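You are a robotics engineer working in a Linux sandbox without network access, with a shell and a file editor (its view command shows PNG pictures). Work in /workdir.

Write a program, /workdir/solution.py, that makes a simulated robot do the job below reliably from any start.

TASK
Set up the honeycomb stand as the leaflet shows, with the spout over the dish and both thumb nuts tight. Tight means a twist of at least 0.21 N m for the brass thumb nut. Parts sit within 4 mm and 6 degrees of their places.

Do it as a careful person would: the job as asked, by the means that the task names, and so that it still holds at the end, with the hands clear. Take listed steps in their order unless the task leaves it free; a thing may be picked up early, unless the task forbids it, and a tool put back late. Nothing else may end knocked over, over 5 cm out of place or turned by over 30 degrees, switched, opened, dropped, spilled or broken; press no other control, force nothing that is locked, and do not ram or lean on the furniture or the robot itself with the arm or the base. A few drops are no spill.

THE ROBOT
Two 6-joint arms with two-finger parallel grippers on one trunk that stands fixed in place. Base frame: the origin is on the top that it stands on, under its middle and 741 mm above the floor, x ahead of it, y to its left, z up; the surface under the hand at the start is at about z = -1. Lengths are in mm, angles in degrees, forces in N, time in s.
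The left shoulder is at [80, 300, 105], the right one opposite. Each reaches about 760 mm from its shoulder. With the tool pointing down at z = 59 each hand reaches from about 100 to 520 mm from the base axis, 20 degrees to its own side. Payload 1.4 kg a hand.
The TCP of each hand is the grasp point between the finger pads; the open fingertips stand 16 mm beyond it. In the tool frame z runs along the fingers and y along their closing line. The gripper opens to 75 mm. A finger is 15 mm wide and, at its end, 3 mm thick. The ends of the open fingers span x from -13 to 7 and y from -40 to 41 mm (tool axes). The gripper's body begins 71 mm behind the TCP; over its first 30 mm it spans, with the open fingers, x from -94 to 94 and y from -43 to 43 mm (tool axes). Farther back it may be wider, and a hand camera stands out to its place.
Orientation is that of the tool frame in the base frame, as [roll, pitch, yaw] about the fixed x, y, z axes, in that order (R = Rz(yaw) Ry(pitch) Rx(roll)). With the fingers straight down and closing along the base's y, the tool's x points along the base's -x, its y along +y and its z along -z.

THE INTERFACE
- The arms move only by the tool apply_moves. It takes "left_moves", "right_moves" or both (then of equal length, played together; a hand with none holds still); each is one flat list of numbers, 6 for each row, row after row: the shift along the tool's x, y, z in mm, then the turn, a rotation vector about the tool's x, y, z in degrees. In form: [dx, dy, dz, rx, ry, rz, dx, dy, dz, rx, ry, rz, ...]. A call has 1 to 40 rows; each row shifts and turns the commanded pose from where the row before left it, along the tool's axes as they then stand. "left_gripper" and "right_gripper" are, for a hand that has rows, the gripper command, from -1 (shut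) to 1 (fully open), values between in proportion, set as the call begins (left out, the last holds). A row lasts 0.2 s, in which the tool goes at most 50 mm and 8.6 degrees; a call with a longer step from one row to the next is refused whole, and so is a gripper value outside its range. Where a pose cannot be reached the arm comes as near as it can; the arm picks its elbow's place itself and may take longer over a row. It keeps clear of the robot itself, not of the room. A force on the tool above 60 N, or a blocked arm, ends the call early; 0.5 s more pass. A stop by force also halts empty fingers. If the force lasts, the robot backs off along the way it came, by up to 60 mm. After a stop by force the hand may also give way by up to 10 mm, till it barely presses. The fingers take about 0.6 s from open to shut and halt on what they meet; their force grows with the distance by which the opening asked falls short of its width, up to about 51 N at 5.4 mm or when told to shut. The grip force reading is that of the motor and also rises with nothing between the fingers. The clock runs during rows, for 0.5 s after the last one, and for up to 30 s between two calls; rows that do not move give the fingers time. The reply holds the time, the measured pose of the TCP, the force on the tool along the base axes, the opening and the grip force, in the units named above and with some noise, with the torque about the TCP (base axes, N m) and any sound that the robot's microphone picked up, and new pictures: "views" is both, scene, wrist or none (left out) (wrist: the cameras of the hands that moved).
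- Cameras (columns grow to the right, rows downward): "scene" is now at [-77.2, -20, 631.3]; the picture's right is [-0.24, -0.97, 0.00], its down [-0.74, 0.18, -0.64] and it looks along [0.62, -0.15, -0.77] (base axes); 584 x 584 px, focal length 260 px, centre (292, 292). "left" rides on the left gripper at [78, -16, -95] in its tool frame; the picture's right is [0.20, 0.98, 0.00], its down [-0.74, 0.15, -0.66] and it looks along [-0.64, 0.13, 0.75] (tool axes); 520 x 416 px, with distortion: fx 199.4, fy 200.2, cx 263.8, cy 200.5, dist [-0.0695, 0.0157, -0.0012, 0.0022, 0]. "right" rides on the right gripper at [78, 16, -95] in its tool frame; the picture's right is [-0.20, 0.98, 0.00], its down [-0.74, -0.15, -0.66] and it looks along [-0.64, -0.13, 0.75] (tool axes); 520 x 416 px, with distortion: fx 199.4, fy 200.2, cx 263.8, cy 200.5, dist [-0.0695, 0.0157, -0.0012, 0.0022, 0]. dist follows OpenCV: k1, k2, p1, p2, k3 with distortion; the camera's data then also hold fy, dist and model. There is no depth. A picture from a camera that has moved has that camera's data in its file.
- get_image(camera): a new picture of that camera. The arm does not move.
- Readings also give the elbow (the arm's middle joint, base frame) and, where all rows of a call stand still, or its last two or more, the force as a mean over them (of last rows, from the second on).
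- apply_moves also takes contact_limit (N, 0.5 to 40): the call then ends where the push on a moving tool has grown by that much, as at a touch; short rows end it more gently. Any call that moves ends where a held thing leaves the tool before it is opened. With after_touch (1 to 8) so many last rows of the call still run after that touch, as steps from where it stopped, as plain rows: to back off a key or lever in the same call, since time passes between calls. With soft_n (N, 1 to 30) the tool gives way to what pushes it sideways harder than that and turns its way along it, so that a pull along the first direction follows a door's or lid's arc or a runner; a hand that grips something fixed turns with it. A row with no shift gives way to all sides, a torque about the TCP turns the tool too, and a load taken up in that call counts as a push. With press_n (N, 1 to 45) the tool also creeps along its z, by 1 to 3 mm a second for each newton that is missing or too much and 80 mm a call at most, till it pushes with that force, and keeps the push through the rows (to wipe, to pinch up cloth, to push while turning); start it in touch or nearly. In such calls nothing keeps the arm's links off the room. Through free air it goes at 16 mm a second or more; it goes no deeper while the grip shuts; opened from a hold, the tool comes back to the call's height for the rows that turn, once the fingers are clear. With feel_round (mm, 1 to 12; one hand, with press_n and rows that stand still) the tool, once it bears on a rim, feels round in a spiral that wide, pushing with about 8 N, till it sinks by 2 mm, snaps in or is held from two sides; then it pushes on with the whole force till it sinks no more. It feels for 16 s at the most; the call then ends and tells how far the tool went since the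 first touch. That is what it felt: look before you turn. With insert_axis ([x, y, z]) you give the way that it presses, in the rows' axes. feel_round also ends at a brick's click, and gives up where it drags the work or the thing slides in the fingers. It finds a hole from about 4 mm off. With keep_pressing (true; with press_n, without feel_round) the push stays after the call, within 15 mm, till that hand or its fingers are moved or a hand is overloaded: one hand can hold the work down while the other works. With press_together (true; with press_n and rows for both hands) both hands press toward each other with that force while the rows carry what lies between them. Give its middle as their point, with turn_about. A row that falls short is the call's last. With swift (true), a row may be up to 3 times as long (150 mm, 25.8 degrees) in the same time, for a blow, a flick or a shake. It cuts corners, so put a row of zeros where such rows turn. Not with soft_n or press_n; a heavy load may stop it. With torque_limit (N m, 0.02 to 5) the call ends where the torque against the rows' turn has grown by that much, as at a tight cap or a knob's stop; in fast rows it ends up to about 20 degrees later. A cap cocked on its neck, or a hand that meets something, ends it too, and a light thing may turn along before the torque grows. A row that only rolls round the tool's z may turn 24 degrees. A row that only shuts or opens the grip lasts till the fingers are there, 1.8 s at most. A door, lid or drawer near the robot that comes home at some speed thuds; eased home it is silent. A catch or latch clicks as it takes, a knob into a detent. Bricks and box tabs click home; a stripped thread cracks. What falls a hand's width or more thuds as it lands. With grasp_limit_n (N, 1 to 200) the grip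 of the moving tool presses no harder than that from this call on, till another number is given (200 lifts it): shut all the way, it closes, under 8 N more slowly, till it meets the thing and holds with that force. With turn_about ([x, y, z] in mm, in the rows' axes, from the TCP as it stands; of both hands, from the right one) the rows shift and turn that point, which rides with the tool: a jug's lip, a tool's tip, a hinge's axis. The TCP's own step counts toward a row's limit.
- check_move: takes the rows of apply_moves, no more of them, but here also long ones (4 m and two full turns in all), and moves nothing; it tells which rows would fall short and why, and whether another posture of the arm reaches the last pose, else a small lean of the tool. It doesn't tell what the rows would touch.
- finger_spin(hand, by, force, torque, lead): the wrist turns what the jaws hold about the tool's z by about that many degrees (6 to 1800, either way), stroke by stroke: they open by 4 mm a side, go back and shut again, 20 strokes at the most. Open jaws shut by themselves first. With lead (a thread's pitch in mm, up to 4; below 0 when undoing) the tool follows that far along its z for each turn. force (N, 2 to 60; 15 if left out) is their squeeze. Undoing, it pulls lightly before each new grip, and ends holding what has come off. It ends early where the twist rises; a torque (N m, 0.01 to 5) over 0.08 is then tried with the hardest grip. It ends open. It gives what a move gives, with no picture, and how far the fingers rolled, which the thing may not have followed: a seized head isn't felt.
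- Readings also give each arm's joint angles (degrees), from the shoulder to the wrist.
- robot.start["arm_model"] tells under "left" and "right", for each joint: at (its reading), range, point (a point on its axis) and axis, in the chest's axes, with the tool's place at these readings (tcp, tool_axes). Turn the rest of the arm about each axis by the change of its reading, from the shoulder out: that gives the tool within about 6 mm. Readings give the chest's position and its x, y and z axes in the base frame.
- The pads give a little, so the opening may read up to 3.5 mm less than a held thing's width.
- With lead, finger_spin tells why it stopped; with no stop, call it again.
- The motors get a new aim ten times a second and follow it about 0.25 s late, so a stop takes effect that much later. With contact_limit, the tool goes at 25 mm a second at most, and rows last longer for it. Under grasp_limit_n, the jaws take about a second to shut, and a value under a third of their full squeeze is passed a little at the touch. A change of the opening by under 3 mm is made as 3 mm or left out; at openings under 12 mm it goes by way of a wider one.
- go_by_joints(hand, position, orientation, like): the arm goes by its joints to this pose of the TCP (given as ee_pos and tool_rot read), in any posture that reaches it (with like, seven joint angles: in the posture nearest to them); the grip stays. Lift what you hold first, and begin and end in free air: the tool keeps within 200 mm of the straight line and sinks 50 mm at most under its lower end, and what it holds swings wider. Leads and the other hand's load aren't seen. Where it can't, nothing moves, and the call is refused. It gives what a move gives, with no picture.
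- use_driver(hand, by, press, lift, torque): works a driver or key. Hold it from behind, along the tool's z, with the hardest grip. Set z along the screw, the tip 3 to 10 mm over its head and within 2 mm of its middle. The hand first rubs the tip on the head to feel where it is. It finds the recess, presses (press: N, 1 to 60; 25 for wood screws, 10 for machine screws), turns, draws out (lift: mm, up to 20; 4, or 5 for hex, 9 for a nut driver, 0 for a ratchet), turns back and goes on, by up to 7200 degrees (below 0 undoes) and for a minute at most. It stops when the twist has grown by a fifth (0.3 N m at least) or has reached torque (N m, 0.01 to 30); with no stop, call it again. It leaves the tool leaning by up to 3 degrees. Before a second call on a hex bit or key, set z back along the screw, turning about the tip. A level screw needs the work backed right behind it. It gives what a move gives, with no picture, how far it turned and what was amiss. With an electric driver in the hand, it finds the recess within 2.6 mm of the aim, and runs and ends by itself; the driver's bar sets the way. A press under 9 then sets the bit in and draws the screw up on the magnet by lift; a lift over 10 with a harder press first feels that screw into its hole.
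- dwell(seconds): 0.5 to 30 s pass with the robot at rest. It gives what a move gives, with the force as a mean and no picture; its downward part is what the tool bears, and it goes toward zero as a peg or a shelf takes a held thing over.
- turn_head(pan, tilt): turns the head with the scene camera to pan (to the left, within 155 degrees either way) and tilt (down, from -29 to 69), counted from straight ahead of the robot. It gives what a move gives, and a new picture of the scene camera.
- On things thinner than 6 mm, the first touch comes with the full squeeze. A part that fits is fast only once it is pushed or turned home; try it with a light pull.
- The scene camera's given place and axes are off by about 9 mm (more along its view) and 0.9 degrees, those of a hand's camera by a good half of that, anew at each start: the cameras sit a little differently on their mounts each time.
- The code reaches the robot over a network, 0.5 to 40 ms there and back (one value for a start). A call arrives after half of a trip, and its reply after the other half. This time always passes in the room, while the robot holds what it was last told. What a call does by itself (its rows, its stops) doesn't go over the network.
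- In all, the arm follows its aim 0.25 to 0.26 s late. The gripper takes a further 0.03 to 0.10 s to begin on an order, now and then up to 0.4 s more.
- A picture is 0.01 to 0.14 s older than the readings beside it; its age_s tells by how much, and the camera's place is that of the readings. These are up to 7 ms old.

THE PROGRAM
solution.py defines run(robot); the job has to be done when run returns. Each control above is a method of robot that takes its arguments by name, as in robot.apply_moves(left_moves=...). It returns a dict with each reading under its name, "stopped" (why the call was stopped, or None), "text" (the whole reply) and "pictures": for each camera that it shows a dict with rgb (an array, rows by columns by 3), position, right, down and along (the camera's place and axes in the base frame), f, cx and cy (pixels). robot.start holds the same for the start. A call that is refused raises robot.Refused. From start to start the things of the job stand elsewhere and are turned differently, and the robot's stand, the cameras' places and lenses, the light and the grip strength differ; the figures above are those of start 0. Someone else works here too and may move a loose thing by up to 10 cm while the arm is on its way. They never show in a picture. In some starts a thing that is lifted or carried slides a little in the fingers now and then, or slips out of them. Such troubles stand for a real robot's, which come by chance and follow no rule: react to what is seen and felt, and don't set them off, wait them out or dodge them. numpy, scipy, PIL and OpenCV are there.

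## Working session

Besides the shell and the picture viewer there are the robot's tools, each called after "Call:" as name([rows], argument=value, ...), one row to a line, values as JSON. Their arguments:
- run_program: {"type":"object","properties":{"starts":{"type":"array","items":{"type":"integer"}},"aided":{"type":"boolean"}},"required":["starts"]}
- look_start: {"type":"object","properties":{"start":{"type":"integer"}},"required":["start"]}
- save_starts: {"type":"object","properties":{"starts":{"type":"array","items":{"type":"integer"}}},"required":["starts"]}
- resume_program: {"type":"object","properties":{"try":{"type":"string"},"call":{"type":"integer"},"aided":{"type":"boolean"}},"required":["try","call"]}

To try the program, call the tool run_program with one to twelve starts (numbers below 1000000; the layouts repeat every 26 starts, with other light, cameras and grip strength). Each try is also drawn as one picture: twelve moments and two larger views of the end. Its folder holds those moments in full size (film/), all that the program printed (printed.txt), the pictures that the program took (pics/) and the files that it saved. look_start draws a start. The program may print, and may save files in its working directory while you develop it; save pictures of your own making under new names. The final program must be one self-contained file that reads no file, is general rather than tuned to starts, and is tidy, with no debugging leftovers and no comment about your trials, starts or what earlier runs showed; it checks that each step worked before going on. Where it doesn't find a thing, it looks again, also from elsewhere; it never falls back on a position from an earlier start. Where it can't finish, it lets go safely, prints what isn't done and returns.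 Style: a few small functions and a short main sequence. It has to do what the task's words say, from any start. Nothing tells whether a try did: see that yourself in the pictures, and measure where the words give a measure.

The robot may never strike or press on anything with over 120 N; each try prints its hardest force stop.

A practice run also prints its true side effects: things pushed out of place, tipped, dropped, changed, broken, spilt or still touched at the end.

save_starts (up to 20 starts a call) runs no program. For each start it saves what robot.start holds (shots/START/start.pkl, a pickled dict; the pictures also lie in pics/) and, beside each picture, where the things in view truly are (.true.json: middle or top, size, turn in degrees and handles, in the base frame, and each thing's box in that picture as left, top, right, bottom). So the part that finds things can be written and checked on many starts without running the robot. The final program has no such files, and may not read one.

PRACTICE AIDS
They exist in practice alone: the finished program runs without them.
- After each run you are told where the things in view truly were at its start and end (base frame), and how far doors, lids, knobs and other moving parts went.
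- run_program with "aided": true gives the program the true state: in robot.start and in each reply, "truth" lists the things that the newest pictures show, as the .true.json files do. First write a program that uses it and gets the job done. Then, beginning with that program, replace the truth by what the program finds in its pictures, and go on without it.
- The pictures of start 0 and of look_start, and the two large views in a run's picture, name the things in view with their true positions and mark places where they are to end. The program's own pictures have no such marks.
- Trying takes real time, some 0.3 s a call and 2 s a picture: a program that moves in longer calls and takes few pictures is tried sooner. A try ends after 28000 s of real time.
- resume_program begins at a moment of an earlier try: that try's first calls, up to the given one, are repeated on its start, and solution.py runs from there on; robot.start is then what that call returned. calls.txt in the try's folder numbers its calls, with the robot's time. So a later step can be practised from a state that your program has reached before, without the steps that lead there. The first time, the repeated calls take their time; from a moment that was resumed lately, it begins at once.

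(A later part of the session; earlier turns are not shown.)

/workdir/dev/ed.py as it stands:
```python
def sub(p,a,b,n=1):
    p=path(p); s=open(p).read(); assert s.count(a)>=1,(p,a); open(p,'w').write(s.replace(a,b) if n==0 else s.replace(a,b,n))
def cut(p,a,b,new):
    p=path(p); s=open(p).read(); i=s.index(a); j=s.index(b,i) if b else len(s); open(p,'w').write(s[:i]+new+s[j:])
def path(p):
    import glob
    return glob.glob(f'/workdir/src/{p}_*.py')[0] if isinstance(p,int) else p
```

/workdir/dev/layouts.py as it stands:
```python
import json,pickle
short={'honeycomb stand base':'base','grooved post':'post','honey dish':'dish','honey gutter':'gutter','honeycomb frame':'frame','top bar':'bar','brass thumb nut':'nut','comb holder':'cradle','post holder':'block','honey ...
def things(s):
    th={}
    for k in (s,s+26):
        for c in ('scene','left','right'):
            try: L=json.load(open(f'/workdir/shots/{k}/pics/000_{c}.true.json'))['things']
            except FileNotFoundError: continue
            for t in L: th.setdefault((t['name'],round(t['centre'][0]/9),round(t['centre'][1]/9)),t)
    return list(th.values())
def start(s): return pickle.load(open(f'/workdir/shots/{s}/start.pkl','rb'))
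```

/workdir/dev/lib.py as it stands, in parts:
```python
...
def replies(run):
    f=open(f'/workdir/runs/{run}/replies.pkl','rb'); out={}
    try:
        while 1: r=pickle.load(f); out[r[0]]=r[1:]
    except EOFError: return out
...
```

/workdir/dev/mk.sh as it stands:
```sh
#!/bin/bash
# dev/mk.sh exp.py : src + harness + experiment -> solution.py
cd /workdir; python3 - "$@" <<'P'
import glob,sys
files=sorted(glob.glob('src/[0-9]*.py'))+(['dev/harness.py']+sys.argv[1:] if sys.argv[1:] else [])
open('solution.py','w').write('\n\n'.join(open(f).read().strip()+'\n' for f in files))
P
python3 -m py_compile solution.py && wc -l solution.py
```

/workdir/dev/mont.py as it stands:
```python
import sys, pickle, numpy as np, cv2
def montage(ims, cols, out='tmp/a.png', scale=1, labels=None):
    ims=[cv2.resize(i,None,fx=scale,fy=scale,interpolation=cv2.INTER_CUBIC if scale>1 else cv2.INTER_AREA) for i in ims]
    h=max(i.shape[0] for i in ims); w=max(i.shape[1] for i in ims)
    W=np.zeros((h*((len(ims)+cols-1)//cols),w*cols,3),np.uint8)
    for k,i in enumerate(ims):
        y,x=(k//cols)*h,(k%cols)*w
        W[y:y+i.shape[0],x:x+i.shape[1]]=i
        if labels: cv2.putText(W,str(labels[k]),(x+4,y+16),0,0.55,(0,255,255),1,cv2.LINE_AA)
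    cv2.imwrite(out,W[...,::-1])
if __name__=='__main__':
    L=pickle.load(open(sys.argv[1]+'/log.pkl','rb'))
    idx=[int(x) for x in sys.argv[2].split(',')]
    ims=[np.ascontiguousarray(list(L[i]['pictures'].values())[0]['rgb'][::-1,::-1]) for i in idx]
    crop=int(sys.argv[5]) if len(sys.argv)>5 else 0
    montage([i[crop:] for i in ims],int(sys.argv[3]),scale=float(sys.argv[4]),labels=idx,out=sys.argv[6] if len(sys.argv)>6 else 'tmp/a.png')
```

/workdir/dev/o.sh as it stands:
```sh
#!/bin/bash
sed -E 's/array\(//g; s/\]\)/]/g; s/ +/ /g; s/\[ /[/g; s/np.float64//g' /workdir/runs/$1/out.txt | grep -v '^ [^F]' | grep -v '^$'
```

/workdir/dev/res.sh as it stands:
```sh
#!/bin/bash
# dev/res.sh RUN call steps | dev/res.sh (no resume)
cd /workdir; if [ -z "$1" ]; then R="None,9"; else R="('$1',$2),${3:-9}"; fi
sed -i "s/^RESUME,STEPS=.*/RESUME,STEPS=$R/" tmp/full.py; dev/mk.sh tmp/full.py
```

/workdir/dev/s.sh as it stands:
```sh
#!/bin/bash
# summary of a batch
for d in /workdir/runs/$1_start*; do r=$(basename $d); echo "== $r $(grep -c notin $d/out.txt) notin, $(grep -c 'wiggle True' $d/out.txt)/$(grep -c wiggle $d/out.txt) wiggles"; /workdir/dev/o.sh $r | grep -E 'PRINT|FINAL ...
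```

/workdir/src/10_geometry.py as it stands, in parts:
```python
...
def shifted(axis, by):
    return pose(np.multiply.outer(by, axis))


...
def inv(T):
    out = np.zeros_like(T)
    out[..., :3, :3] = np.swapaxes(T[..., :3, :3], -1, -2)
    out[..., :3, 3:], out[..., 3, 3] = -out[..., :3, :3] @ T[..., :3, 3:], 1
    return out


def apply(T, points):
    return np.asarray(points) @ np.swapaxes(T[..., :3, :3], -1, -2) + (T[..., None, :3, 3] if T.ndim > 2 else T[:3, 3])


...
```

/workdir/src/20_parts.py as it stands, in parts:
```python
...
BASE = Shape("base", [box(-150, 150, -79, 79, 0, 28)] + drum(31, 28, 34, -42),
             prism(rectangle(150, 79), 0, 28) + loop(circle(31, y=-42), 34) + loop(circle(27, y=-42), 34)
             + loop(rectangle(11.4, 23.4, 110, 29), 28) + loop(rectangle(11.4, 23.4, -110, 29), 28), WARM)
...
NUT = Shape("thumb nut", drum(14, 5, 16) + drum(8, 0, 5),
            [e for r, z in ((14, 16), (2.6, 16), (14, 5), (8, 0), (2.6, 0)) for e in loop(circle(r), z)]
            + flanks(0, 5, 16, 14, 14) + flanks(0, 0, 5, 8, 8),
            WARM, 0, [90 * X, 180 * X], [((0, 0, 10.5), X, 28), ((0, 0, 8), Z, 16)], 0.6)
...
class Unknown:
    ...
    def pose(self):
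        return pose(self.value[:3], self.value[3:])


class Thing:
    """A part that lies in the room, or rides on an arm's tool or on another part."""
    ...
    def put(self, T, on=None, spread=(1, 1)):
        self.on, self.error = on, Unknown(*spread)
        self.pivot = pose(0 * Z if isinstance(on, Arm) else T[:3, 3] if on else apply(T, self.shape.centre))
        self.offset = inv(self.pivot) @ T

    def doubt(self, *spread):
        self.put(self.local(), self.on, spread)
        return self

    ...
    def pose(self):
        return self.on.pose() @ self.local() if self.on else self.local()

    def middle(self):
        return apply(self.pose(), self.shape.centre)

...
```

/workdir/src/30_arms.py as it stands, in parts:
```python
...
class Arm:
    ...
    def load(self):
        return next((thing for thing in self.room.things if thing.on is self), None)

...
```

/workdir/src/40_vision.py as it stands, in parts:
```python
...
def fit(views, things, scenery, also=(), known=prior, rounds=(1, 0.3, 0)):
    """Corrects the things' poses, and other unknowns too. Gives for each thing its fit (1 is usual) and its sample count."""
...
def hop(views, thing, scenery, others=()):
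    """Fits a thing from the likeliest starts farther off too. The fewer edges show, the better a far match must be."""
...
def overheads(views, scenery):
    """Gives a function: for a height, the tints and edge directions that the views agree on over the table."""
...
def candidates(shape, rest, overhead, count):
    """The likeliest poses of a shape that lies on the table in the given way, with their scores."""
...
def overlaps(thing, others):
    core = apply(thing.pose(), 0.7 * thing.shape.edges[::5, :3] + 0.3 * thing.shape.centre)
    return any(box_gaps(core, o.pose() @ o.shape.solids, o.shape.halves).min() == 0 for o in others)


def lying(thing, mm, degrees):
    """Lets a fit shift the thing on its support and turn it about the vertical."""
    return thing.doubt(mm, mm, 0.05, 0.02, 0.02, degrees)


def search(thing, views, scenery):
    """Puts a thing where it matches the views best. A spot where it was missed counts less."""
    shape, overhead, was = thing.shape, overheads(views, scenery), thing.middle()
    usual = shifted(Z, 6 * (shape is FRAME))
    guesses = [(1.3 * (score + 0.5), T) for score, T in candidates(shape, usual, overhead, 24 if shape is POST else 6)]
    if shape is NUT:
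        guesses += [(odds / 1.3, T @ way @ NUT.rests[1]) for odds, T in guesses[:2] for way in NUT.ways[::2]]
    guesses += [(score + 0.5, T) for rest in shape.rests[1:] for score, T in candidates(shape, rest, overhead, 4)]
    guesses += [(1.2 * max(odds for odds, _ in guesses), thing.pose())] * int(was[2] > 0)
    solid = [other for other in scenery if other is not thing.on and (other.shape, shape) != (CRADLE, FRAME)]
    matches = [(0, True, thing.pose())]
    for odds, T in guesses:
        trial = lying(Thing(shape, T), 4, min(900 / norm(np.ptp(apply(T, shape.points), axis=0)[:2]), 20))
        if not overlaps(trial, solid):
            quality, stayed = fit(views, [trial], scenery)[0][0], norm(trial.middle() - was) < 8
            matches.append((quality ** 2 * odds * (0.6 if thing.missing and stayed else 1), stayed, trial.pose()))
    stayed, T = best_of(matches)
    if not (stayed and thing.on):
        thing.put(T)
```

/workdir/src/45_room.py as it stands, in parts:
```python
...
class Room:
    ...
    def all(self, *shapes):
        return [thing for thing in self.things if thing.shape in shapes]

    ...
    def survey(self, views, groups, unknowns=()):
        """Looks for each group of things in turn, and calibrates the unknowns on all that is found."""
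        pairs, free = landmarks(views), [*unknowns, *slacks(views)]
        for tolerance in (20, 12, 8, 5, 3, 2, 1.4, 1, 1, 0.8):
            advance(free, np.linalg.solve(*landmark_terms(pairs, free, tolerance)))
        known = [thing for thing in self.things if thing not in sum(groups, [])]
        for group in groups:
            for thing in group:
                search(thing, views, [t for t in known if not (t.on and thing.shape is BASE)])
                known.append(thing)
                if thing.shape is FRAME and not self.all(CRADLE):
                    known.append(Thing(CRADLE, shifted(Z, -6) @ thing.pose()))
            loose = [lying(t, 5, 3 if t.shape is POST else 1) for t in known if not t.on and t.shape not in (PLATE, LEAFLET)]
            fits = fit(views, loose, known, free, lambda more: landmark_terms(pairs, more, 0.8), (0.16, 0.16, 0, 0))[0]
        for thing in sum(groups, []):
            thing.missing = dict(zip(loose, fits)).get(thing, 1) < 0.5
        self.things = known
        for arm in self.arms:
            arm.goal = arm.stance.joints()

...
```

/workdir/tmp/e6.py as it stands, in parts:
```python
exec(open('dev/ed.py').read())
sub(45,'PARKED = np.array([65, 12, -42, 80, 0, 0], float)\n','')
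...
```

```bash
cd /workdir && python3 - <<'E'
exec(open('dev/ed.py').read())
sub(40,'''def search(thing, views, scenery):''','''def askew(views, thing, scenery, quality):
    """Lets a thing lean, as it may after a fall, if it then fits clearly better. Gives how well it fits."""
    trial = Thing(thing.shape, thing.pose()).doubt(5, min(600 / thing.shape.radius, 15))
    scenery = [other for other in scenery if other is not thing]
    hop(views, trial, scenery)
    leaning = fit(views, [trial], scenery, rounds=[0])[0][0]
    if leaning < max(1.4 * quality, 0.75):
        return quality
    thing.put(trial.pose())
    return leaning


def search(thing, views, scenery):''')
sub(45,'''        for thing in sum(groups, []):
            thing.missing = dict(zip(loose, fits)).get(thing, 1) < 0.5
''','''        for thing in sum(groups, []):
            quality = dict(zip(loose, fits)).get(thing, 1)
            thing.missing = (askew(views, thing, known, quality) if thing.missing and quality < 0.7 else quality) < 0.5
''')
E
cat > tmp/rs.py <<'E'
exec(open('dev/lib.py').read())
for a in sys.argv[1:]:
    run,n=a.split('/'); room,views,(groups,)=pickle.load(open(f'runs/{run}/survey_{n}.pkl','rb')); t=groups[0][0]; t0=time.time()
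    room.survey(views,groups)
    print(a,t.shape.name,t.missing,t.middle().round(),'tilt',round(np.degrees(np.arccos(t.pose()[2,2]*.99999))),fit(views,[t.doubt(.1,.1)],room.things,rounds=[0]),f'{time.time()-t0:.0f}s',flush=True)
E
(timeout 550 python3 tmp/rs.py 027_start21/627 024_start16/305  > tmp/rs1.txt 2>&1 &) ; timeout 500 python3 tmp/rs.py 027_start25/487 024_start10/153; sleep 10; cat tmp/rs1.txt; cat dev/harness.py tmp/full.py
```

```text
027_start25/487 thumb nut True [397. 845.   8.] tilt 180 (array([0.48]), array([34])) 14s
024_start10/153 post False [464. -24.  11.] tilt 90 (array([0.81]), array([1476])) 15s
027_start21/627 thumb nut False [470. 300.  13.] tilt 90 (array([0.63]), array([193])) 18s
024_start16/305 comb frame False [474. 512.  59.] tilt 15 (array([1.05]), array([1096])) 15s
# dev only: logging, checkpoints
import os,sys,pickle,types,time,traceback,builtins
np.set_printoptions(precision=2,suppress=True,linewidth=220)
_T0=time.time(); _m=types.ModuleType('sol'); sys.modules['sol']=_m
for _n,_c in list(globals().items()):
    if isinstance(_c,type) and _n in ('Room','Arm','Stance','Thing','Unknown','View','Shape','Station','Place'): _c.__module__='sol'; setattr(_m,_n,_c)
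def _shape(n): return [s for s in globals().values() if isinstance(s,Shape) and s.name==n][0]
_shape.__module__='sol'; _m._shape=_shape
Shape.__reduce__=lambda s:(_shape,(s.name,))
Room.__getstate__=lambda s:{k:v for k,v in s.__dict__.items() if k!='robot'}
def _vget(s):
    if not hasattr(s,'png'): s.png=cv2.imencode('.png',s.rgb,[cv2.IMWRITE_PNG_COMPRESSION,1])[1]
    return {k:v for k,v in s.__dict__.items() if k not in('image','rgb')}
def _vset(s,d):
    s.__dict__.update(d); s.rgb=cv2.imdecode(s.png,1); s.image=cv2.GaussianBlur(np.float32(s.rgb)@OPPONENT.T,(0,0),0.6)
View.__getstate__,View.__setstate__=_vget,_vset
Unknown.mean=0
class Spy:
    def __init__(s,robot,n=0): s.r,s.n,s.start,s.Refused,s.last,s.truth=robot,n,robot.start,robot.Refused,robot.start,[]; globals()['SPY']=s
    def __getattr__(s,name):
        def f(**kw):
            r=getattr(s.r,name)(**kw); s.n+=1; s.last=r
            if 'truth' in r: s.truth=r['truth']
            with open('replies.pkl','ab') as o: pickle.dump((s.n,name,kw,{k:v for k,v in r.items() if k!='pictures'}),o)
            if r['stopped']: log('STOP',r['stopped'][:200])
            for l in r['text'].split('\n')[bool(r['stopped']):]:
                if not l.startswith(('time_s','left_','right_','chest','head pan','left joints allow','right joints allow')): log('TEXT',l[:220])
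            return r
        return f
def log(*a):
    with open('out.txt','a') as o: builtins.print(f"[{SPY.n} {SPY.last.get('time_s',0):.0f}s {time.time()-_T0:.0f}r]",*a,file=o)
def save(room,tag='',**extra):
    pickle.dump(dict(room=room,**extra),open(f'ck_{SPY.n}.pkl','wb')); log('checkpoint',tag)
def resume(robot,run,n):
    d=pickle.load(open(f'/workdir/runs/{run}/ck_{n}.pkl','rb')); d['room'].robot=Spy(robot,n); return d
def spy_fits():
    old=Room.refit
    def refit(s,views,*things,**kw):
        k=0
        while os.path.exists(f'fit_{SPY.n}_{k}.pkl'): k+=1
        with open(f'fit_{SPY.n}_{k}.pkl','wb') as o:
            r=old(s,views,*things,**kw); pickle.dump((s,views,things,SPY.truth,r),o)
        return r
    Room.refit=refit
def truth(*names):
    b=[t for t in SPY.truth if 'stand base' in t['name']]
    B=inv(pose(b[0]['centre'][:2]+[b[0]['foot_top_z'][0]],b[0]['yaw']*Z)) if b else np.eye(4)
    return [(t['name'][-6:],apply(B,t['centre']).round(1).tolist(),round(t['foot_top_z'][0]+B[2,3]),(t['yaw']-(b[0]['yaw'] if b else 0)+180)%360-180,t['tilt']) for t in SPY.truth if any(t['name'].endswith(n) for n in names)]
_run=run
def brief(a): return '['+' '.join(f'{v:.1f}' for v in np.ravel(a))+']'
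def tru(sh): return ' '.join(f'{brief(t[1])}y{t[3]:.0f}t{t[4]}' for t in truth({'comb frame':'frame'}.get(sh.name,sh.name)) if abs(t[1][0])<150 and abs(t[1][1])<90)
def wrap(owner,name,after):
    old=owner[name] if isinstance(owner,dict) else getattr(owner,name)
    def f(*a,**k):
        r=old(*a,**k); after(r,*a); return r
    owner.__setitem__(name,f) if isinstance(owner,dict) else setattr(owner,name,f)
def instrument():
    G=globals(); G['print']=lambda *a:log('PRINT',*a)
    def dump(r,s,views,*things):
        k=0
        while os.path.exists(f'fit_{SPY.n}_{k}.pkl'): k+=1
        pickle.dump((s,views,things,SPY.truth,r),open(f'fit_{SPY.n}_{k}.pkl','wb'))
    Q=[]; wrap(Room,'refit',lambda r,*a:Q.append(r))
    oc=Room.confirm
    def confirm(s,views,*things):
        T=things[0].local()
        try: oc(s,views,*things)
        finally: dump(0,s,views,*things); log(' conf',things[0].shape.name,len(views),brief(Q[-1:]),brief(apply(things[0].local(),things[0].shape.centre)-apply(T,things[0].shape.centre)),f'{norm(twist(inv(T)@things[0].local())[3:]):.1f}')
    Room.confirm=confirm
    oi=inspect
    def ins(room,place):
        orf=Room.refit
        def rf(s,views,*things,**k):
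            r=orf(s,views,*things,**k); dump(r,s,views,*things); log(' insp',len(views),f'{r:.1f}',brief(things[0].error.value),tru(place.shape)); return r
        Room.refit=rf
        try: oi(room,place)
        finally: Room.refit=orf
    G['inspect']=ins
    wrap(G,'take',lambda r,arm,t,g,w:log(' took',arm.hand,arm.opening,brief(twist(inv(t.local()))[:3])))
    wrap(G,'fit',lambda r,v,t,*a:log(' top',len(v),brief(r)) if t[0].shape is POST_TOP else 0)
    wrap(G,'put_down',lambda r,t,T:log(' put down'))
    wrap(Fitting,'settle',lambda r,s,h:log(' settled',brief(s.miss().mean(0)),tru(s.thing.shape)))
    for n in ('slide_in','catch_thread'): wrap(Fitting,n,lambda r,s,*a:log(' IN' if r else ' notin',brief(s.miss().mean(0)),tru(s.thing.shape),f'drop{s.drop}'*bool(s.drop)))
    wrap(Fitting,'wiggle',lambda r,s:log(' wiggle',r,brief(s.miss().mean(0)),tru(s.thing.shape)))
    wrap(G,'longest_stroke',lambda r,*a:log(' stroke',r[0].hand,r[1],r[2]-r[3]))
    wrap(G,'search',lambda r,t,*a:log(' found',t.shape.name,brief(t.middle()),f'up{t.pose()[2,2]:.0f}') if SPY.n>70 else 0)
    osv=Room.survey
    def sv(s,views,*a): pickle.dump((s,views,a),open(f'survey_{SPY.n}.pkl','wb')); osv(s,views,*a)
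    Room.survey=sv
    wrap(G,'leaflet',lambda r,room:G.update(LEFT=r))
    oin=install
    def inst(room,place): save(room,place.shape.name,left=LEFT); oin(room,place)
    G['install']=inst
def finish(room):
    seen={}
    if SPY.truth:
        b=room.all(BASE)[0].middle(); room.glance(float(np.degrees(np.arctan2(b[1],b[0]+80))),50)
        log('FINAL',' | '.join(sh.name[-4:]+' '+tru(sh) for sh in (DISH,POST,GUTTER,FRAME,BAR,NUT)))
def run(robot):
    instrument(); rooms=[]
    try:
        if RESUME:
            d=resume(robot,*RESUME); room=d['room']; globals()['LEFT']=left=d['left']; rooms.append(room)
            for _ in range(min(STEPS,len(left))): persist(room,install,left[0]); left.pop(0)
            withdraw(room)
        else:
            wrap(Room,'explore',lambda r,s:rooms.append(s)); _run(Spy(robot))
        finish(rooms[0])
    except Exception: log(traceback.format_exc())
RESUME,STEPS=None,9
```

```bash
cd /workdir && cat > tmp/rs2.py <<'E'
exec(open('dev/lib.py').read())
room,views,(groups,)=pickle.load(open(f'runs/027_start25/survey_487.pkl','rb')); t=groups[0][0]
R=replies('027_start25')
for n in range(440,488):
    for k in R[n][2].get('truth',[]):
        if 'nut' in k['name'] or 'base' in k['name']: last=globals().setdefault('L',{}); L[k['name']+str(round(k['centre'][0],-1))]=(k['centre'],k['tilt'],k['yaw'])
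print(L)
room.survey(views,groups)
known=[x for x in room.things if x is not t]
ov=overheads(views,known); base=room.all(BASE)[0]
for rest in NUT.rests:
    for s,T in candidates(NUT,shifted(Z,28)@rest,ov,10):
        loc=apply(inv(base.pose()),T[:3,3])
        if abs(loc[0])<150 and abs(loc[1])<80:
            tr=lying(Thing(NUT,T),4,20); print(round(float(s),2),T[:3,3].round(),loc.round(),fit(views,[tr],known),overlaps(tr,known))
E
timeout 500 python3 tmp/rs2.py
```

```text
{'honeycomb stand base270.0': ([267.0, 146.0, 11.0], 0, 175.0), 'brass thumb nut480.0': ([475.0, 188.0, 2.0], 0, 128.0), 'brass thumb nut220.0': ([222.0, 174.0, 29.0], 180, -173.0)}
0.39 [392.  64.  28.] [-127.   71.   28.] (array([0.19]), array([204])) False
0.36 [132.  88.  28.] [134.  70.  28.] (array([0.18]), array([185])) False
0.36 [132. 136.  28.] [139.  22.  28.] (array([0.23]), array([183])) False
0.33 [144. 216.  28.] [134. -59.  28.] (array([0.15]), array([198])) False
0.31 [404. 200.  28.] [-127.  -65.   28.] (array([0.14]), array([199])) False
0.31 [140. 164.  28.] [133.  -7.  28.] (array([0.23]), array([195])) False
0.3 [364.  68.  28.] [-98.  70.  28.] (array([0.14]), array([203])) False
0.49 [188.  83.  41.] [78. 70. 41.] (array([0.14]), array([219])) False
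0.49 [172.  83.  41.] [94. 71. 41.] (array([0.07]), array([214])) False
0.45 [128.  94.  41.] [139.  64.  41.] (array([0.15]), array([170])) False
0.44 [147.  84.  41.] [119.  72.  41.] (array([0.12]), array([167])) False
0.43 [216.  83.  41.] [50. 67. 41.] (array([0.12]), array([201])) False
0.42 [164. 167.  41.] [109. -12.  41.] (array([0.06]), array([118])) False
0.42 [140. 218.  41.] [137. -61.  41.] (array([0.17]), array([161])) False
0.42 [131. 123.  41.] [138.  35.  41.] (array([0.13]), array([180])) False
0.42 [396.  64.  44.] [-131.   71.   44.] (array([0.23]), array([196])) False
0.4 [132.  88.  44.] [134.  70.  44.] (array([0.18]), array([221])) False
0.36 [132. 140.  44.] [139.  18.  44.] (array([0.19]), array([213])) False
0.36 [408. 200.  44.] [-131.  -66.   44.] (array([0.17]), array([221])) False
0.34 [140. 216.  44.] [137. -58.  44.] (array([0.18]), array([222])) False
0.31 [140. 176.  44.] [134. -19.  44.] (array([0.17]), array([227])) False
0.31 [368.  68.  44.] [-102.   69.   44.] (array([0.13]), array([222])) False
0.3 [168.  80.  44.] [98. 75. 44.] (array([0.13]), array([296])) False
```

```bash
cd /workdir && cp -r src bak/src_05 && dev/res.sh && df -h . | tail -1 && du -sh runs
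```

```text
1775 solution.py
/dev/vda        252G  8.8G   73G  11% /
6.9G	runs
```

Call:
run_program(starts=[99,103,104,105,106,111,112,113,115,116,117,102], aided=true)

```text
start 99: the program ran to its end; ended at 2060 s after 757 calls; force stops 0; side effects: none; picture: runs/028_start99/film.png
truly, at the start (base frame, mm): honeycomb stand base middle [291.0, -58.0, 12.0], turned 9.0 degrees; grooved post middle [182.0, 121.0, 100.0], turned 19.0 degrees; grooved post middle [222.0, 358.0, 100.0], turned -51.0 degrees; honey dish middle [285.0, -362.0, 12.0], turned 21.0 degrees; honey gutter middle [509.0, -430.0, 6.0], turned -79.0 degrees; honeycomb frame middle [505.0, 201.0, 51.0], turned -101.0 degrees; top bar middle [390.0, -370.0, 1.0], turned -85.0 degrees; brass thumb nut middle [144.0, -283.0, 3.0], turned -162.0 degrees; brass thumb nut middle [134.0, -202.0, 3.0], turned 34.0 degrees; post holder middle [353.0, 258.0, 9.0], turned -94.0 degrees; comb holder middle [505.0, 201.0, 6.0], turned -101.0 degrees; honeycomb stand leaflet middle [665.0, -44.0, 128.0], turned -96.0 degrees
truly, at the end (base frame, mm): honeycomb stand base middle [291.0, -57.0, 12.0], turned 9.0 degrees; grooved post middle [395.0, -12.0, 109.0], turned -172.0 degrees; grooved post middle [178.0, -46.0, 109.0], turned 8.0 degrees; honey dish middle [297.0, -98.0, 39.0], turned 140.0 degrees; honey gutter middle [290.0, -49.0, 81.0], turned 9.0 degrees; honeycomb frame middle [287.0, -29.0, 142.0], turned -171.0 degrees; top bar middle [287.0, -29.0, 200.0], turned 9.0 degrees; brass thumb nut middle [399.0, -12.0, 214.0], turned 167.0 degrees; brass thumb nut middle [174.0, -46.0, 214.0], turned -34.0 degrees

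start 103: the program ran to its end; ended at 1650 s after 628 calls; force stops 0; side effects: none; picture: runs/028_start103/film.png
truly, at the start (base frame, mm): honeycomb stand base middle [267.0, 146.0, 11.0], turned 175.0 degrees; grooved post middle [355.0, 312.0, 98.0], turned -97.0 degrees; grooved post middle [532.0, 443.0, 98.0], turned 2.0 degrees; honey dish middle [184.0, -86.0, 11.0], turned -125.0 degrees; honey gutter middle [440.0, -50.0, 5.0], turned -1.0 degrees; honeycomb frame middle [451.0, 437.0, 50.0], turned -86.0 degrees; top bar middle [453.0, -271.0, 0.0], turned -21.0 degrees; brass thumb nut middle [475.0, 188.0, 2.0], turned 128.0 degrees; brass thumb nut middle [245.0, -165.0, 2.0], turned -119.0 degrees; comb holder middle [451.0, 437.0, 5.0], turned -86.0 degrees; post holder middle [329.0, 470.0, 8.0], turned -90.0 degrees; honeycomb stand leaflet middle [681.0, 179.0, 126.0], turned -91.0 degrees
truly, at the end (base frame, mm): honeycomb stand base middle [267.0, 146.0, 11.0], turned 175.0 degrees; grooved post middle [155.0, 126.0, 107.0], turned -5.0 degrees; grooved post middle [375.0, 108.0, 107.0], turned 175.0 degrees; honey dish middle [272.0, 186.0, 38.0], turned 82.0 degrees; honey gutter middle [266.0, 139.0, 79.0], turned 175.0 degrees; honeycomb frame middle [264.0, 117.0, 141.0], turned 175.0 degrees; top bar middle [264.0, 117.0, 198.0], turned -5.0 degrees; brass thumb nut middle [379.0, 107.0, 212.0], turned 152.0 degrees; brass thumb nut middle [151.0, 127.0, 212.0], turned 6.0 degrees; post holder middle [329.0, 470.0, 8.0], turned -90.0 degrees

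start 104: the program ran to its end; ended at 1699 s after 654 calls; force stops 0; side effects: none; picture: runs/028_start104/film.png
truly, at the start (base frame, mm): honeycomb stand base middle [355.0, -46.0, 16.0], turned -95.0 degrees; grooved post middle [194.0, -52.0, 103.0], turned 42.0 degrees; grooved post middle [498.0, 86.0, 103.0], turned 177.0 degrees; honey dish middle [206.0, -301.0, 16.0], turned 80.0 degrees; honey gutter middle [231.0, -492.0, 10.0], turned -60.0 degrees; honeycomb frame middle [435.0, 262.0, 55.0], turned -93.0 degrees; top bar middle [492.0, -390.0, 5.0], turned 136.0 degrees; brass thumb nut middle [502.0, -17.0, 7.0], turned 103.0 degrees; brass thumb nut middle [113.0, -100.0, 7.0], turned -180.0 degrees; comb holder middle [435.0, 262.0, 10.0], turned -93.0 degrees; post holder middle [272.0, 238.0, 13.0], turned -85.0 degrees; honeycomb stand leaflet middle [641.0, -6.0, 131.0], turned -84.0 degrees
truly, at the end (base frame, mm): honeycomb stand base middle [355.0, -46.0, 16.0], turned -95.0 degrees; grooved post middle [374.0, -158.0, 112.0], turned 84.0 degrees; grooved post middle [393.0, 60.0, 112.0], turned -96.0 degrees; honey dish middle [313.0, -42.0, 43.0], turned 87.0 degrees; honey gutter middle [363.0, -47.0, 84.0], turned -95.0 degrees; honeycomb frame middle [385.0, -49.0, 145.0], turned 85.0 degrees; top bar middle [383.0, -49.0, 204.0], turned -95.0 degrees; brass thumb nut middle [374.0, -162.0, 217.0], turned 31.0 degrees; brass thumb nut middle [394.0, 64.0, 218.0], turned -79.0 degrees

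start 105: the program ran to its end; ended at 1809 s after 713 calls; force stops 0; side effects: none; picture: runs/028_start105/film.png
truly, at the start (base frame, mm): honeycomb stand base middle [355.0, -239.0, 12.0], turned -85.0 degrees; grooved post middle [121.0, 6.0, 100.0], turned -154.0 degrees; grooved post middle [190.0, -175.0, 100.0], turned -99.0 degrees; honey dish middle [261.0, -511.0, 13.0], turned -178.0 degrees; honey gutter middle [506.0, -560.0, 6.0], turned -84.0 degrees; honeycomb frame middle [414.0, 82.0, 51.0], turned -74.0 degrees; top bar middle [387.0, -534.0, 1.0], turned -74.0 degrees; brass thumb nut middle [482.0, -178.0, 3.0], turned 24.0 degrees; brass thumb nut middle [189.0, -621.0, 3.0], turned 109.0 degrees; comb holder middle [414.0, 82.0, 6.0], turned -74.0 degrees; honeycomb stand leaflet middle [648.0, -292.0, 128.0], turned -83.0 degrees; post holder middle [282.0, 34.0, 9.0], turned -84.0 degrees
truly, at the end (base frame, mm): honeycomb stand base middle [355.0, -239.0, 12.0], turned -85.0 degrees; grooved post middle [374.0, -127.0, 109.0], turned -85.0 degrees; grooved post middle [393.0, -346.0, 109.0], turned 94.0 degrees; honey dish middle [313.0, -242.0, 40.0], turned -129.0 degrees; honey gutter middle [363.0, -238.0, 81.0], turned -85.0 degrees; honeycomb frame middle [383.0, -237.0, 142.0], turned -85.0 degrees; top bar middle [383.0, -236.0, 200.0], turned 95.0 degrees; brass thumb nut middle [374.0, -123.0, 214.0], turned 73.0 degrees; brass thumb nut middle [393.0, -350.0, 214.0], turned 61.0 degrees

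start 106: the program ran to its end; ended at 1680 s after 637 calls; force stops 0; side effects: none; picture: runs/028_start106/film.png
truly, at the start (base frame, mm): honeycomb stand base middle [263.0, 57.0, 9.0], turned -91.0 degrees; grooved post middle [132.0, 361.0, 96.0], turned 80.0 degrees; grooved post middle [81.0, 124.0, 96.0], turned 64.0 degrees; honey dish middle [31.0, -125.0, 9.0], turned -134.0 degrees; honey gutter middle [492.0, -333.0, 3.0], turned 51.0 degrees; honeycomb frame middle [403.0, 386.0, 48.0], turned -94.0 degrees; top bar middle [224.0, -261.0, -2.0], turned -103.0 degrees; brass thumb nut middle [434.0, 72.0, 0.0], turned 28.0 degrees; brass thumb nut middle [438.0, -35.0, 0.0], turned -175.0 degrees; comb holder middle [403.0, 386.0, 3.0], turned -94.0 degrees; post holder middle [235.0, 352.0, 6.0], turned -89.0 degrees; honeycomb stand leaflet middle [579.0, 70.0, 124.0], turned -86.0 degrees
truly, at the end (base frame, mm): honeycomb stand base middle [263.0, 57.0, 9.0], turned -91.0 degrees; grooved post middle [294.0, 166.0, 105.0], turned -92.0 degrees; grooved post middle [290.0, -53.0, 105.0], turned 89.0 degrees; honey dish middle [222.0, 59.0, 36.0], turned 177.0 degrees; honey gutter middle [271.0, 57.0, 78.0], turned -91.0 degrees; honeycomb frame middle [291.0, 57.0, 139.0], turned 89.0 degrees; top bar middle [292.0, 56.0, 197.0], turned -91.0 degrees; brass thumb nut middle [294.0, 170.0, 211.0], turned 55.0 degrees; brass thumb nut middle [290.0, -56.0, 211.0], turned 122.0 degrees; post holder middle [235.0, 352.0, 6.0], turned -89.0 degrees

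start 111: the program ran to its end; ended at 1654 s after 678 calls; force stops 0; side effects: none; picture: runs/028_start111/film.png
truly, at the start (base frame, mm): honeycomb stand base middle [320.0, 96.0, 8.0], turned -96.0 degrees; grooved post middle [381.0, 329.0, 96.0], turned 29.0 degrees; grooved post middle [176.0, 181.0, 96.0], turned 136.0 degrees; honey dish middle [232.0, -162.0, 8.0], turned 71.0 degrees; honey gutter middle [491.0, -327.0, 2.0], turned -85.0 degrees; honeycomb frame middle [471.0, 409.0, 47.0], turned -97.0 degrees; top bar middle [328.0, -202.0, -3.0], turned 72.0 degrees; brass thumb nut middle [483.0, 83.0, -1.0], turned 39.0 degrees; brass thumb nut middle [446.0, -174.0, -1.0], turned -166.0 degrees; post holder middle [317.0, 373.0, 5.0], turned 85.0 degrees; comb holder middle [471.0, 409.0, 2.0], turned -97.0 degrees; honeycomb stand leaflet middle [632.0, 60.0, 124.0], turned -94.0 degrees
truly, at the end (base frame, mm): honeycomb stand base middle [320.0, 96.0, 8.0], turned -96.0 degrees; grooved post middle [360.0, 203.0, 105.0], turned -96.0 degrees; grooved post middle [338.0, -16.0, 105.0], turned 84.0 degrees; honey dish middle [280.0, 101.0, 35.0], turned 48.0 degrees; honey gutter middle [328.0, 95.0, 77.0], turned -96.0 degrees; honeycomb frame middle [348.0, 93.0, 138.0], turned 84.0 degrees; top bar middle [349.0, 93.0, 196.0], turned 85.0 degrees; brass thumb nut middle [338.0, -20.0, 210.0], turned 58.0 degrees; brass thumb nut middle [360.0, 206.0, 210.0], turned -158.0 degrees; post holder middle [317.0, 373.0, 5.0], turned 85.0 degrees

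start 112: the program ran to its end; ended at 1479 s after 567 calls; force stops 0; side effects: none; picture: runs/028_start112/film.png
truly, at the start (base frame, mm): honeycomb stand base middle [294.0, 35.0, 8.0], turned 10.0 degrees; grooved post middle [193.0, 445.0, 95.0], turned 124.0 degrees; grooved post middle [469.0, 311.0, 95.0], turned -169.0 degrees; honey dish middle [212.0, -231.0, 8.0], turned 88.0 degrees; honey gutter middle [425.0, -267.0, 2.0], turned -95.0 degrees; honeycomb frame middle [355.0, 269.0, 47.0], turned -75.0 degrees; top bar middle [317.0, -207.0, -3.0], turned -81.0 degrees; brass thumb nut middle [170.0, -144.0, -1.0], turned -77.0 degrees; brass thumb nut middle [527.0, -344.0, -1.0], turned 111.0 degrees; comb holder middle [355.0, 269.0, 2.0], turned -75.0 degrees; post holder middle [224.0, 317.0, 5.0], turned -85.0 degrees; honeycomb stand leaflet middle [584.0, 38.0, 124.0], turned -86.0 degrees
truly, at the end (base frame, mm): honeycomb stand base middle [294.0, 35.0, 8.0], turned 10.0 degrees; grooved post middle [181.0, 44.0, 104.0], turned 9.0 degrees; grooved post middle [396.0, 83.0, 104.0], turned -171.0 degrees; honey dish middle [302.0, -6.0, 35.0], turned 129.0 degrees; honey gutter middle [293.0, 43.0, 77.0], turned 10.0 degrees; honeycomb frame middle [288.0, 64.0, 138.0], turned 10.0 degrees; top bar middle [288.0, 65.0, 196.0], turned -170.0 degrees; brass thumb nut middle [177.0, 43.0, 210.0], turned -155.0 degrees; brass thumb nut middle [400.0, 83.0, 210.0], turned 93.0 degrees

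start 113: the program ran to its end; ended at 1584 s after 609 calls; force stops 0; side effects: none; picture: runs/028_start113/film.png
truly, at the start (base frame, mm): honeycomb stand base middle [368.0, 36.0, 17.0], turned -97.0 degrees; grooved post middle [182.0, 78.0, 104.0], turned 56.0 degrees; grooved post middle [408.0, 451.0, 104.0], turned -83.0 degrees; honey dish middle [142.0, -21.0, 17.0], turned 176.0 degrees; honey gutter middle [462.0, -250.0, 11.0], turned 86.0 degrees; honeycomb frame middle [513.0, 302.0, 56.0], turned -96.0 degrees; top bar middle [185.0, -251.0, 6.0], turned 98.0 degrees; brass thumb nut middle [377.0, -198.0, 8.0], turned 130.0 degrees; brass thumb nut middle [232.0, 134.0, 8.0], turned -122.0 degrees; post holder middle [353.0, 330.0, 14.0], turned 83.0 degrees; comb holder middle [513.0, 302.0, 11.0], turned -96.0 degrees; honeycomb stand leaflet middle [659.0, 1.0, 132.0], turned -97.0 degrees
truly, at the end (base frame, mm): honeycomb stand base middle [368.0, 36.0, 17.0], turned -97.0 degrees; grooved post middle [384.0, -76.0, 113.0], turned 83.0 degrees; grooved post middle [410.0, 142.0, 113.0], turned -98.0 degrees; honey dish middle [328.0, 41.0, 44.0], turned -92.0 degrees; honey gutter middle [377.0, 35.0, 85.0], turned -97.0 degrees; honeycomb frame middle [398.0, 33.0, 146.0], turned -97.0 degrees; top bar middle [397.0, 32.0, 204.0], turned 84.0 degrees; brass thumb nut middle [384.0, -80.0, 218.0], turned 49.0 degrees; brass thumb nut middle [411.0, 145.0, 218.0], turned 170.0 degrees

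start 115: the program ran to its end; ended at 1715 s after 653 calls; force stops 0; side effects: none; picture: runs/028_start115/film.png
truly, at the start (base frame, mm): honeycomb stand base middle [389.0, -26.0, 8.0], turned 85.0 degrees; grooved post middle [203.0, 22.0, 96.0], turned -122.0 degrees; grooved post middle [381.0, 255.0, 96.0], turned 31.0 degrees; honey dish middle [239.0, -139.0, 8.0], turned 147.0 degrees; honey gutter middle [455.0, -319.0, 2.0], turned -86.0 degrees; honeycomb frame middle [469.0, 316.0, 47.0], turned -86.0 degrees; top bar middle [280.0, -368.0, -3.0], turned -102.0 degrees; brass thumb nut middle [581.0, -386.0, -1.0], turned 143.0 degrees; brass thumb nut middle [123.0, -194.0, -1.0], turned 122.0 degrees; post holder middle [293.0, 270.0, 5.0], turned -89.0 degrees; comb holder middle [469.0, 316.0, 2.0], turned -86.0 degrees; honeycomb stand leaflet middle [621.0, -69.0, 124.0], turned -91.0 degrees
truly, at the end (base frame, mm): honeycomb stand base middle [389.0, -25.0, 8.0], turned 85.0 degrees; grooved post middle [351.0, -132.0, 105.0], turned 85.0 degrees; grooved post middle [369.0, 86.0, 105.0], turned -96.0 degrees; honey gutter middle [380.0, -24.0, 77.0], turned 85.0 degrees; honeycomb frame middle [359.0, -23.0, 138.0], turned 85.0 degrees; top bar middle [359.0, -23.0, 196.0], turned 86.0 degrees; brass thumb nut middle [369.0, 90.0, 210.0], turned 156.0 degrees; brass thumb nut middle [350.0, -136.0, 210.0], turned -162.0 degrees

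start 116: the program ran to its end; ended at 1548 s after 600 calls; force stops 0; side effects: none; picture: runs/028_start116/film.png
truly, at the start (base frame, mm): honeycomb stand base middle [324.0, -63.0, 9.0], turned -10.0 degrees; grooved post middle [544.0, 190.0, 96.0], turned 53.0 degrees; grooved post middle [157.0, 148.0, 96.0], turned -3.0 degrees; honey gutter middle [663.0, -477.0, 3.0], turned -36.0 degrees; honeycomb frame middle [440.0, 223.0, 48.0], turned -83.0 degrees; top bar middle [305.0, -376.0, -2.0], turned -105.0 degrees; brass thumb nut middle [413.0, -321.0, 0.0], turned 136.0 degrees; brass thumb nut middle [488.0, -259.0, 0.0], turned -79.0 degrees; comb holder middle [440.0, 223.0, 3.0], turned -83.0 degrees; post holder middle [312.0, 178.0, 6.0], turned -86.0 degrees; honeycomb stand leaflet middle [636.0, -139.0, 124.0], turned -79.0 degrees
truly, at the end (base frame, mm): honeycomb stand base middle [324.0, -63.0, 9.0], turned -10.0 degrees; grooved post middle [437.0, -53.0, 105.0], turned 169.0 degrees; grooved post middle [221.0, -16.0, 105.0], turned -11.0 degrees; honey dish middle [318.0, -104.0, 36.0], turned 90.0 degrees; honey gutter middle [326.0, -54.0, 78.0], turned -10.0 degrees; honeycomb frame middle [329.0, -34.0, 139.0], turned -9.0 degrees; top bar middle [329.0, -33.0, 197.0], turned 170.0 degrees; brass thumb nut middle [217.0, -15.0, 211.0], turned -96.0 degrees; brass thumb nut middle [441.0, -54.0, 211.0], turned -162.0 degrees

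start 117: the program did not end by itself; ended at 164 s after 55 calls; force stops 0; side effects: none; picture: runs/028_start117/film.png
truly, at the start (base frame, mm): honeycomb stand base middle [270.0, 117.0, 15.0], turned 92.0 degrees; grooved post middle [182.0, 337.0, 103.0], turned -15.0 degrees; grooved post middle [364.0, 342.0, 103.0], turned -149.0 degrees; honey dish middle [299.0, -268.0, 15.0], turned 28.0 degrees; honey gutter middle [526.0, -202.0, 9.0], turned -168.0 degrees; honeycomb frame middle [448.0, 435.0, 54.0], turned -79.0 degrees; top bar middle [374.0, -215.0, 4.0], turned -88.0 degrees; brass thumb nut middle [421.0, -391.0, 6.0], turned -4.0 degrees; brass thumb nut middle [226.0, -83.0, 6.0], turned 175.0 degrees; post holder middle [278.0, 384.0, 12.0], turned -86.0 degrees; comb holder middle [448.0, 435.0, 9.0], turned -79.0 degrees
truly, at the end (base frame, mm): honeycomb stand base middle [270.0, 117.0, 15.0], turned 92.0 degrees; grooved post middle [182.0, 337.0, 103.0], turned -15.0 degrees; grooved post middle [364.0, 342.0, 103.0], turned -149.0 degrees; honey dish middle [299.0, -268.0, 15.0], turned 28.0 degrees; honey gutter middle [526.0, -202.0, 9.0], turned -168.0 degrees; honeycomb frame middle [448.0, 435.0, 54.0], turned -79.0 degrees; top bar middle [374.0, -215.0, 4.0], turned -88.0 degrees; brass thumb nut middle [421.0, -391.0, 6.0], turned -4.0 degrees; brass thumb nut middle [226.0, -83.0, 6.0], turned 175.0 degrees; post holder middle [278.0, 384.0, 12.0], turned -86.0 degrees; comb holder middle [448.0, 435.0, 9.0], turned -79.0 degrees; honeycomb stand leaflet middle [642.0, 120.0, 131.0], turned -86.0 degrees

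start 102: the program ran to its end; ended at 2411 s after 942 calls; force stops 0; side effects: none; picture: runs/028_start102/film.png
truly, at the start (base frame, mm): honeycomb stand base middle [473.0, 82.0, 11.0], turned -145.0 degrees; grooved post middle [449.0, 426.0, 99.0], turned -174.0 degrees; grooved post middle [650.0, 73.0, 99.0], turned 122.0 degrees; honey dish middle [90.0, -54.0, 11.0], turned -161.0 degrees; honey gutter middle [268.0, -212.0, 5.0], turned 61.0 degrees; honeycomb frame middle [741.0, 260.0, 50.0], turned -144.0 degrees; top bar middle [200.0, -92.0, 0.0], turned -146.0 degrees; brass thumb nut middle [326.0, 213.0, 2.0], turned -41.0 degrees; brass thumb nut middle [150.0, 206.0, 2.0], turned 94.0 degrees; post holder middle [629.0, 344.0, 8.0], turned 40.0 degrees; honeycomb stand leaflet middle [664.0, -84.0, 127.0], turned -139.0 degrees; egg pan leaflet middle [735.0, -304.0, 127.0], turned 40.0 degrees; comb holder middle [741.0, 260.0, 5.0], turned -144.0 degrees; slotted bridge middle [666.0, -578.0, -1.0], turned 40.0 degrees
truly, at the end (base frame, mm): honeycomb stand base middle [472.0, 81.0, 11.0], turned -144.0 degrees; grooved post middle [579.0, 122.0, 108.0], turned -145.0 degrees; grooved post middle [400.0, -7.0, 108.0], turned 35.0 degrees; honey dish middle [449.0, 115.0, 38.0], turned -102.0 degrees; honey gutter middle [478.0, 75.0, 80.0], turned -144.0 degrees; honeycomb frame middle [490.0, 58.0, 141.0], turned 36.0 degrees; top bar middle [491.0, 58.0, 199.0], turned -144.0 degrees; brass thumb nut middle [582.0, 125.0, 213.0], turned 72.0 degrees; brass thumb nut middle [397.0, -9.0, 213.0], turned -19.0 degrees
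```

```bash
cd /workdir; dev/s.sh 028 200; ls -la runs/028_start117; cat runs/028_start117/printed.txt; cat runs/028_start117/out.txt; tail -3 runs/028_start117/calls.txt
```

```text
== 028_start102 0 notin, 4/4 wiggles
[214 580s] PRINT gutter: stopped in row 7 (left hand): the held thing left the tool
[267 733s] found gutter [308.9 -210.4 10.9] up1
[286 804s] TEXT the right forearm leant on something, up to 17 N
[287 805s] PRINT gutter: stopped in row 30 (right hand): the arm was blocked (forearm on something outside)
[393 1056s] TEXT right hand out of reach,  (row 3: the arm would meet the robot's body; short by 5 mm and 0 degrees)
[394 1056s] PRINT top bar: out of reach
[523 1348s] PRINT thumb nut: it does not come to lie right in the fingers
[553 1431s] PRINT thumb nut: out of reach
[588 1538s] PRINT thumb nut: the thumb nut is not where it was
[599 1582s] PRINT thumb nut: the thumb nut is not where it was
[656 1736s] TEXT left hand out of reach,  (row 1: the arm can't take that pose from this posture; short by 0 mm and 3 degrees)
[657 1737s] PRINT thumb nut: out of reach
[800 2052s] TEXT right hand out of reach,  (row 3: the arm would meet the robot's body; short by 8 mm and 0 degrees)
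[801 2052s] PRINT thumb nut: out of reach
[942 2411s] FINAL dish [-1.4 -41 44]y42t0 | post [-110.7 29.7 114]y-1t0 [110 28.9 114]y179t0 | tter [-1.3 8.4 86]y0t0 | rame [-1 29.2 147]y-180t0 | bar [-1.9 29.8 205]y0t0 | nut [-114.9 29.1 219]y-144
== 028_start103 1 notin, 1/1 wiggles
[628 1650s] FINAL dish [-1.5 -40.3 44]y-93t0 | post [109.8 29.7 113]y-180t0 [-110.9 28.4 113]y0t0 | tter [0.4 7.1 85]y0t0 | rame [0.5 29.2 147]y0t0 | bar [0.5 29.2 204]y-180t180 | nut [-115 29.1 218]y
== 028_start104 0 notin, 1/1 wiggles
[162 482s] PRINT gutter: the gutter is not where it was
[214 625s] found gutter [226.2 -561.2 10.9] up1
[654 1699s] FINAL dish [-0.3 -42.2 44]y-178t0 | post [109.9 28.7 113]y179t0 [-108.9 28.6 113]y-1t0 | tter [0.3 8.1 85]y0t0 | rame [0.4 30.1 146]y-180t0 | bar [0.5 28.2 205]y0t0 | nut [113.9 29 218]y12
== 028_start105 6 notin, 7/11 wiggles
[384 970s] PRINT thumb nut: stopped in row 7 (right hand): the held thing left the tool
[436 1118s] found thumb nut [489.6 -235.1 8] up1
[713 1808s] FINAL dish [-0.7 -42.1 45]y-44t0 | post [-109.9 28.7 114]y0t0 [109.9 28.5 114]y179t0 | tter [-0.3 8.1 86]y0t0 | rame [0.4 28.1 147]y0t0 | bar [-0.5 28.2 205]y-180t0 | nut [-113.9 29 219]y1
== 028_start106 0 notin, 2/2 wiggles
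[637 1680s] FINAL dish [-1.3 -41 44]y-92t0 | post [-109.5 29.1 113]y-1t0 [109.5 28.9 113]y-180t0 | tter [-0.1 8 86]y0t0 | rame [-0.5 28 147]y-180t0 | bar [0.5 29 205]y0t0 | nut [-113.5 29 219]y146t0 [
== 028_start111 5 notin, 4/9 wiggles
[678 1654s] FINAL dish [-0.8 -40.3 44]y144t0 | post [-110.6 28.6 114]y0t0 [109.5 29.6 114]y-180t0 | tter [0.2 8.1 86]y0t0 | rame [0.1 28.2 147]y-180t0 | bar [-0 29.2 205]y-179t0 | nut [113.5 30 219]y1
== 028_start112 0 notin, 0/0 wiggles
[567 1479s] FINAL dish [0.8 -41.8 44]y119t0 | post [-109.7 28.5 113]y-1t0 [108.8 29.6 113]y179t0 | tter [0.4 8.1 86]y0t0 | rame [-0.9 29.6 147]y0t0 | bar [-0.7 30.6 205]y-180t0 | nut [-113.8 28.2 219]
== 028_start113 2 notin, 1/3 wiggles
[609 1584s] FINAL dish [-0.1 -40.3 44]y5t0 | post [109.2 29.5 113]y-180t0 [-110.3 28.8 113]y-1t0 | tter [-0.1 9.1 85]y0t0 | rame [-0.7 30.1 146]y0t0 | bar [0.4 29.3 204]y-179t0 | nut [113.2 30 218]y14
== 028_start115 1 notin, 3/3 wiggles
[166 488s] PRINT gutter: the gutter is not where it was
[218 634s] found gutter [413.5 -351.8 11] up1
[653 1714s] FINAL dish | post [-109.9 28.5 114]y0t0 [108.8 29.6 114]y179t0 | tter [0.2 9.1 86]y0t0 | rame [-0.6 30.1 147]y0t0 | bar [-0.6 30.1 205]y1t0 | nut [112.8 29.9 219]y71t0 [-114 29.2 219]y113t
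== 028_start116 0 notin, 1/1 wiggles
[600 1548s] FINAL dish [1.2 -41.4 44]y100t0 | post [109.5 29.5 113]y179t0 [-109.6 28.4 113]y-1t0 | tter [0.4 9.2 86]y0t0 | rame [-0.1 29.4 147]y1t0 | bar [-0.3 30.4 205]y-180t0 | nut [-113.7 28.7 219]
== 028_start117  notin, / wiggles
== 028_start99 0 notin, 0/0 wiggles
[68 216s] PRINT thumb nut: stopped in row 6 (right hand): the held thing left the tool
[120 360s] found thumb nut [170.4 -296.3 8] up1
[353 976s] TEXT left hand out of reach,  (row 13: the arm would meet the robot's body; short by 6 mm and 1 degrees)
[354 977s] PRINT thumb nut: out of reach
[358 1005s] TEXT left hand out of reach,  (row 30: the arm would meet the robot's body; short by 11 mm and 1 degrees)
[359 1005s] PRINT thumb nut: out of reach
[363 1032s] TEXT right hand out of reach,  (row 24: the arm would meet the robot's body; short by 12 mm and 2 degrees)
[364 1033s] PRINT thumb nut: out of reach
[372 1065s] PRINT thumb nut: the thumb nut is not where it was
[425 1217s] found thumb nut [131.1 -262.3 8] up1
[757 2060s] FINAL dish [-0.5 -41.4 44]y131t0 | post [109.8 28.2 114]y179t0 [-109.9 28.5 114]y-1t0 | tter [0.3 8.1 86]y0t0 | rame [0.4 28.3 147]y-180t0 | bar [0.4 28.3 205]y0t0 | nut [113.7 27.6 219]y1
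total 10336
drwxr-xr-x   4 agent agent    4096 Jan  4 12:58 .
drwxr-xr-x 100 agent agent    4096 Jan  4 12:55 ..
-rw-r--r--   1 agent agent    1217 Jan  1  1970 calls.txt
drwxr-xr-x   2 agent agent    4096 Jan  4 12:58 film
-rw-r--r--   1 agent agent 1338489 Jan  1  1970 film.png
drwxr-xr-x   2 agent agent    4096 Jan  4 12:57 pics
-rw-r--r--   1 agent agent       0 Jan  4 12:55 printed.txt
-rw-r--r--   1 agent agent  226507 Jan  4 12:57 replies.pkl
-rw-r--r--   1 agent agent   89660 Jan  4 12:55 solution.py
-rw-r--r--   1 agent agent 8898731 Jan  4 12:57 survey_55.pkl
53 161.5 s apply_moves
54 162.2 s apply_moves
55 163.8 s turn_headgrep: /workdir/runs/028_start117/out.txt: No such file or directory
grep: /workdir/runs/028_start117/out.txt: No such file or directory
grep: /workdir/runs/028_start117/out.txt: No such file or directory
sed: can't read /workdir/runs/028_start117/out.txt: No such file or directory
cat: runs/028_start117/out.txt: No such file or directory
```

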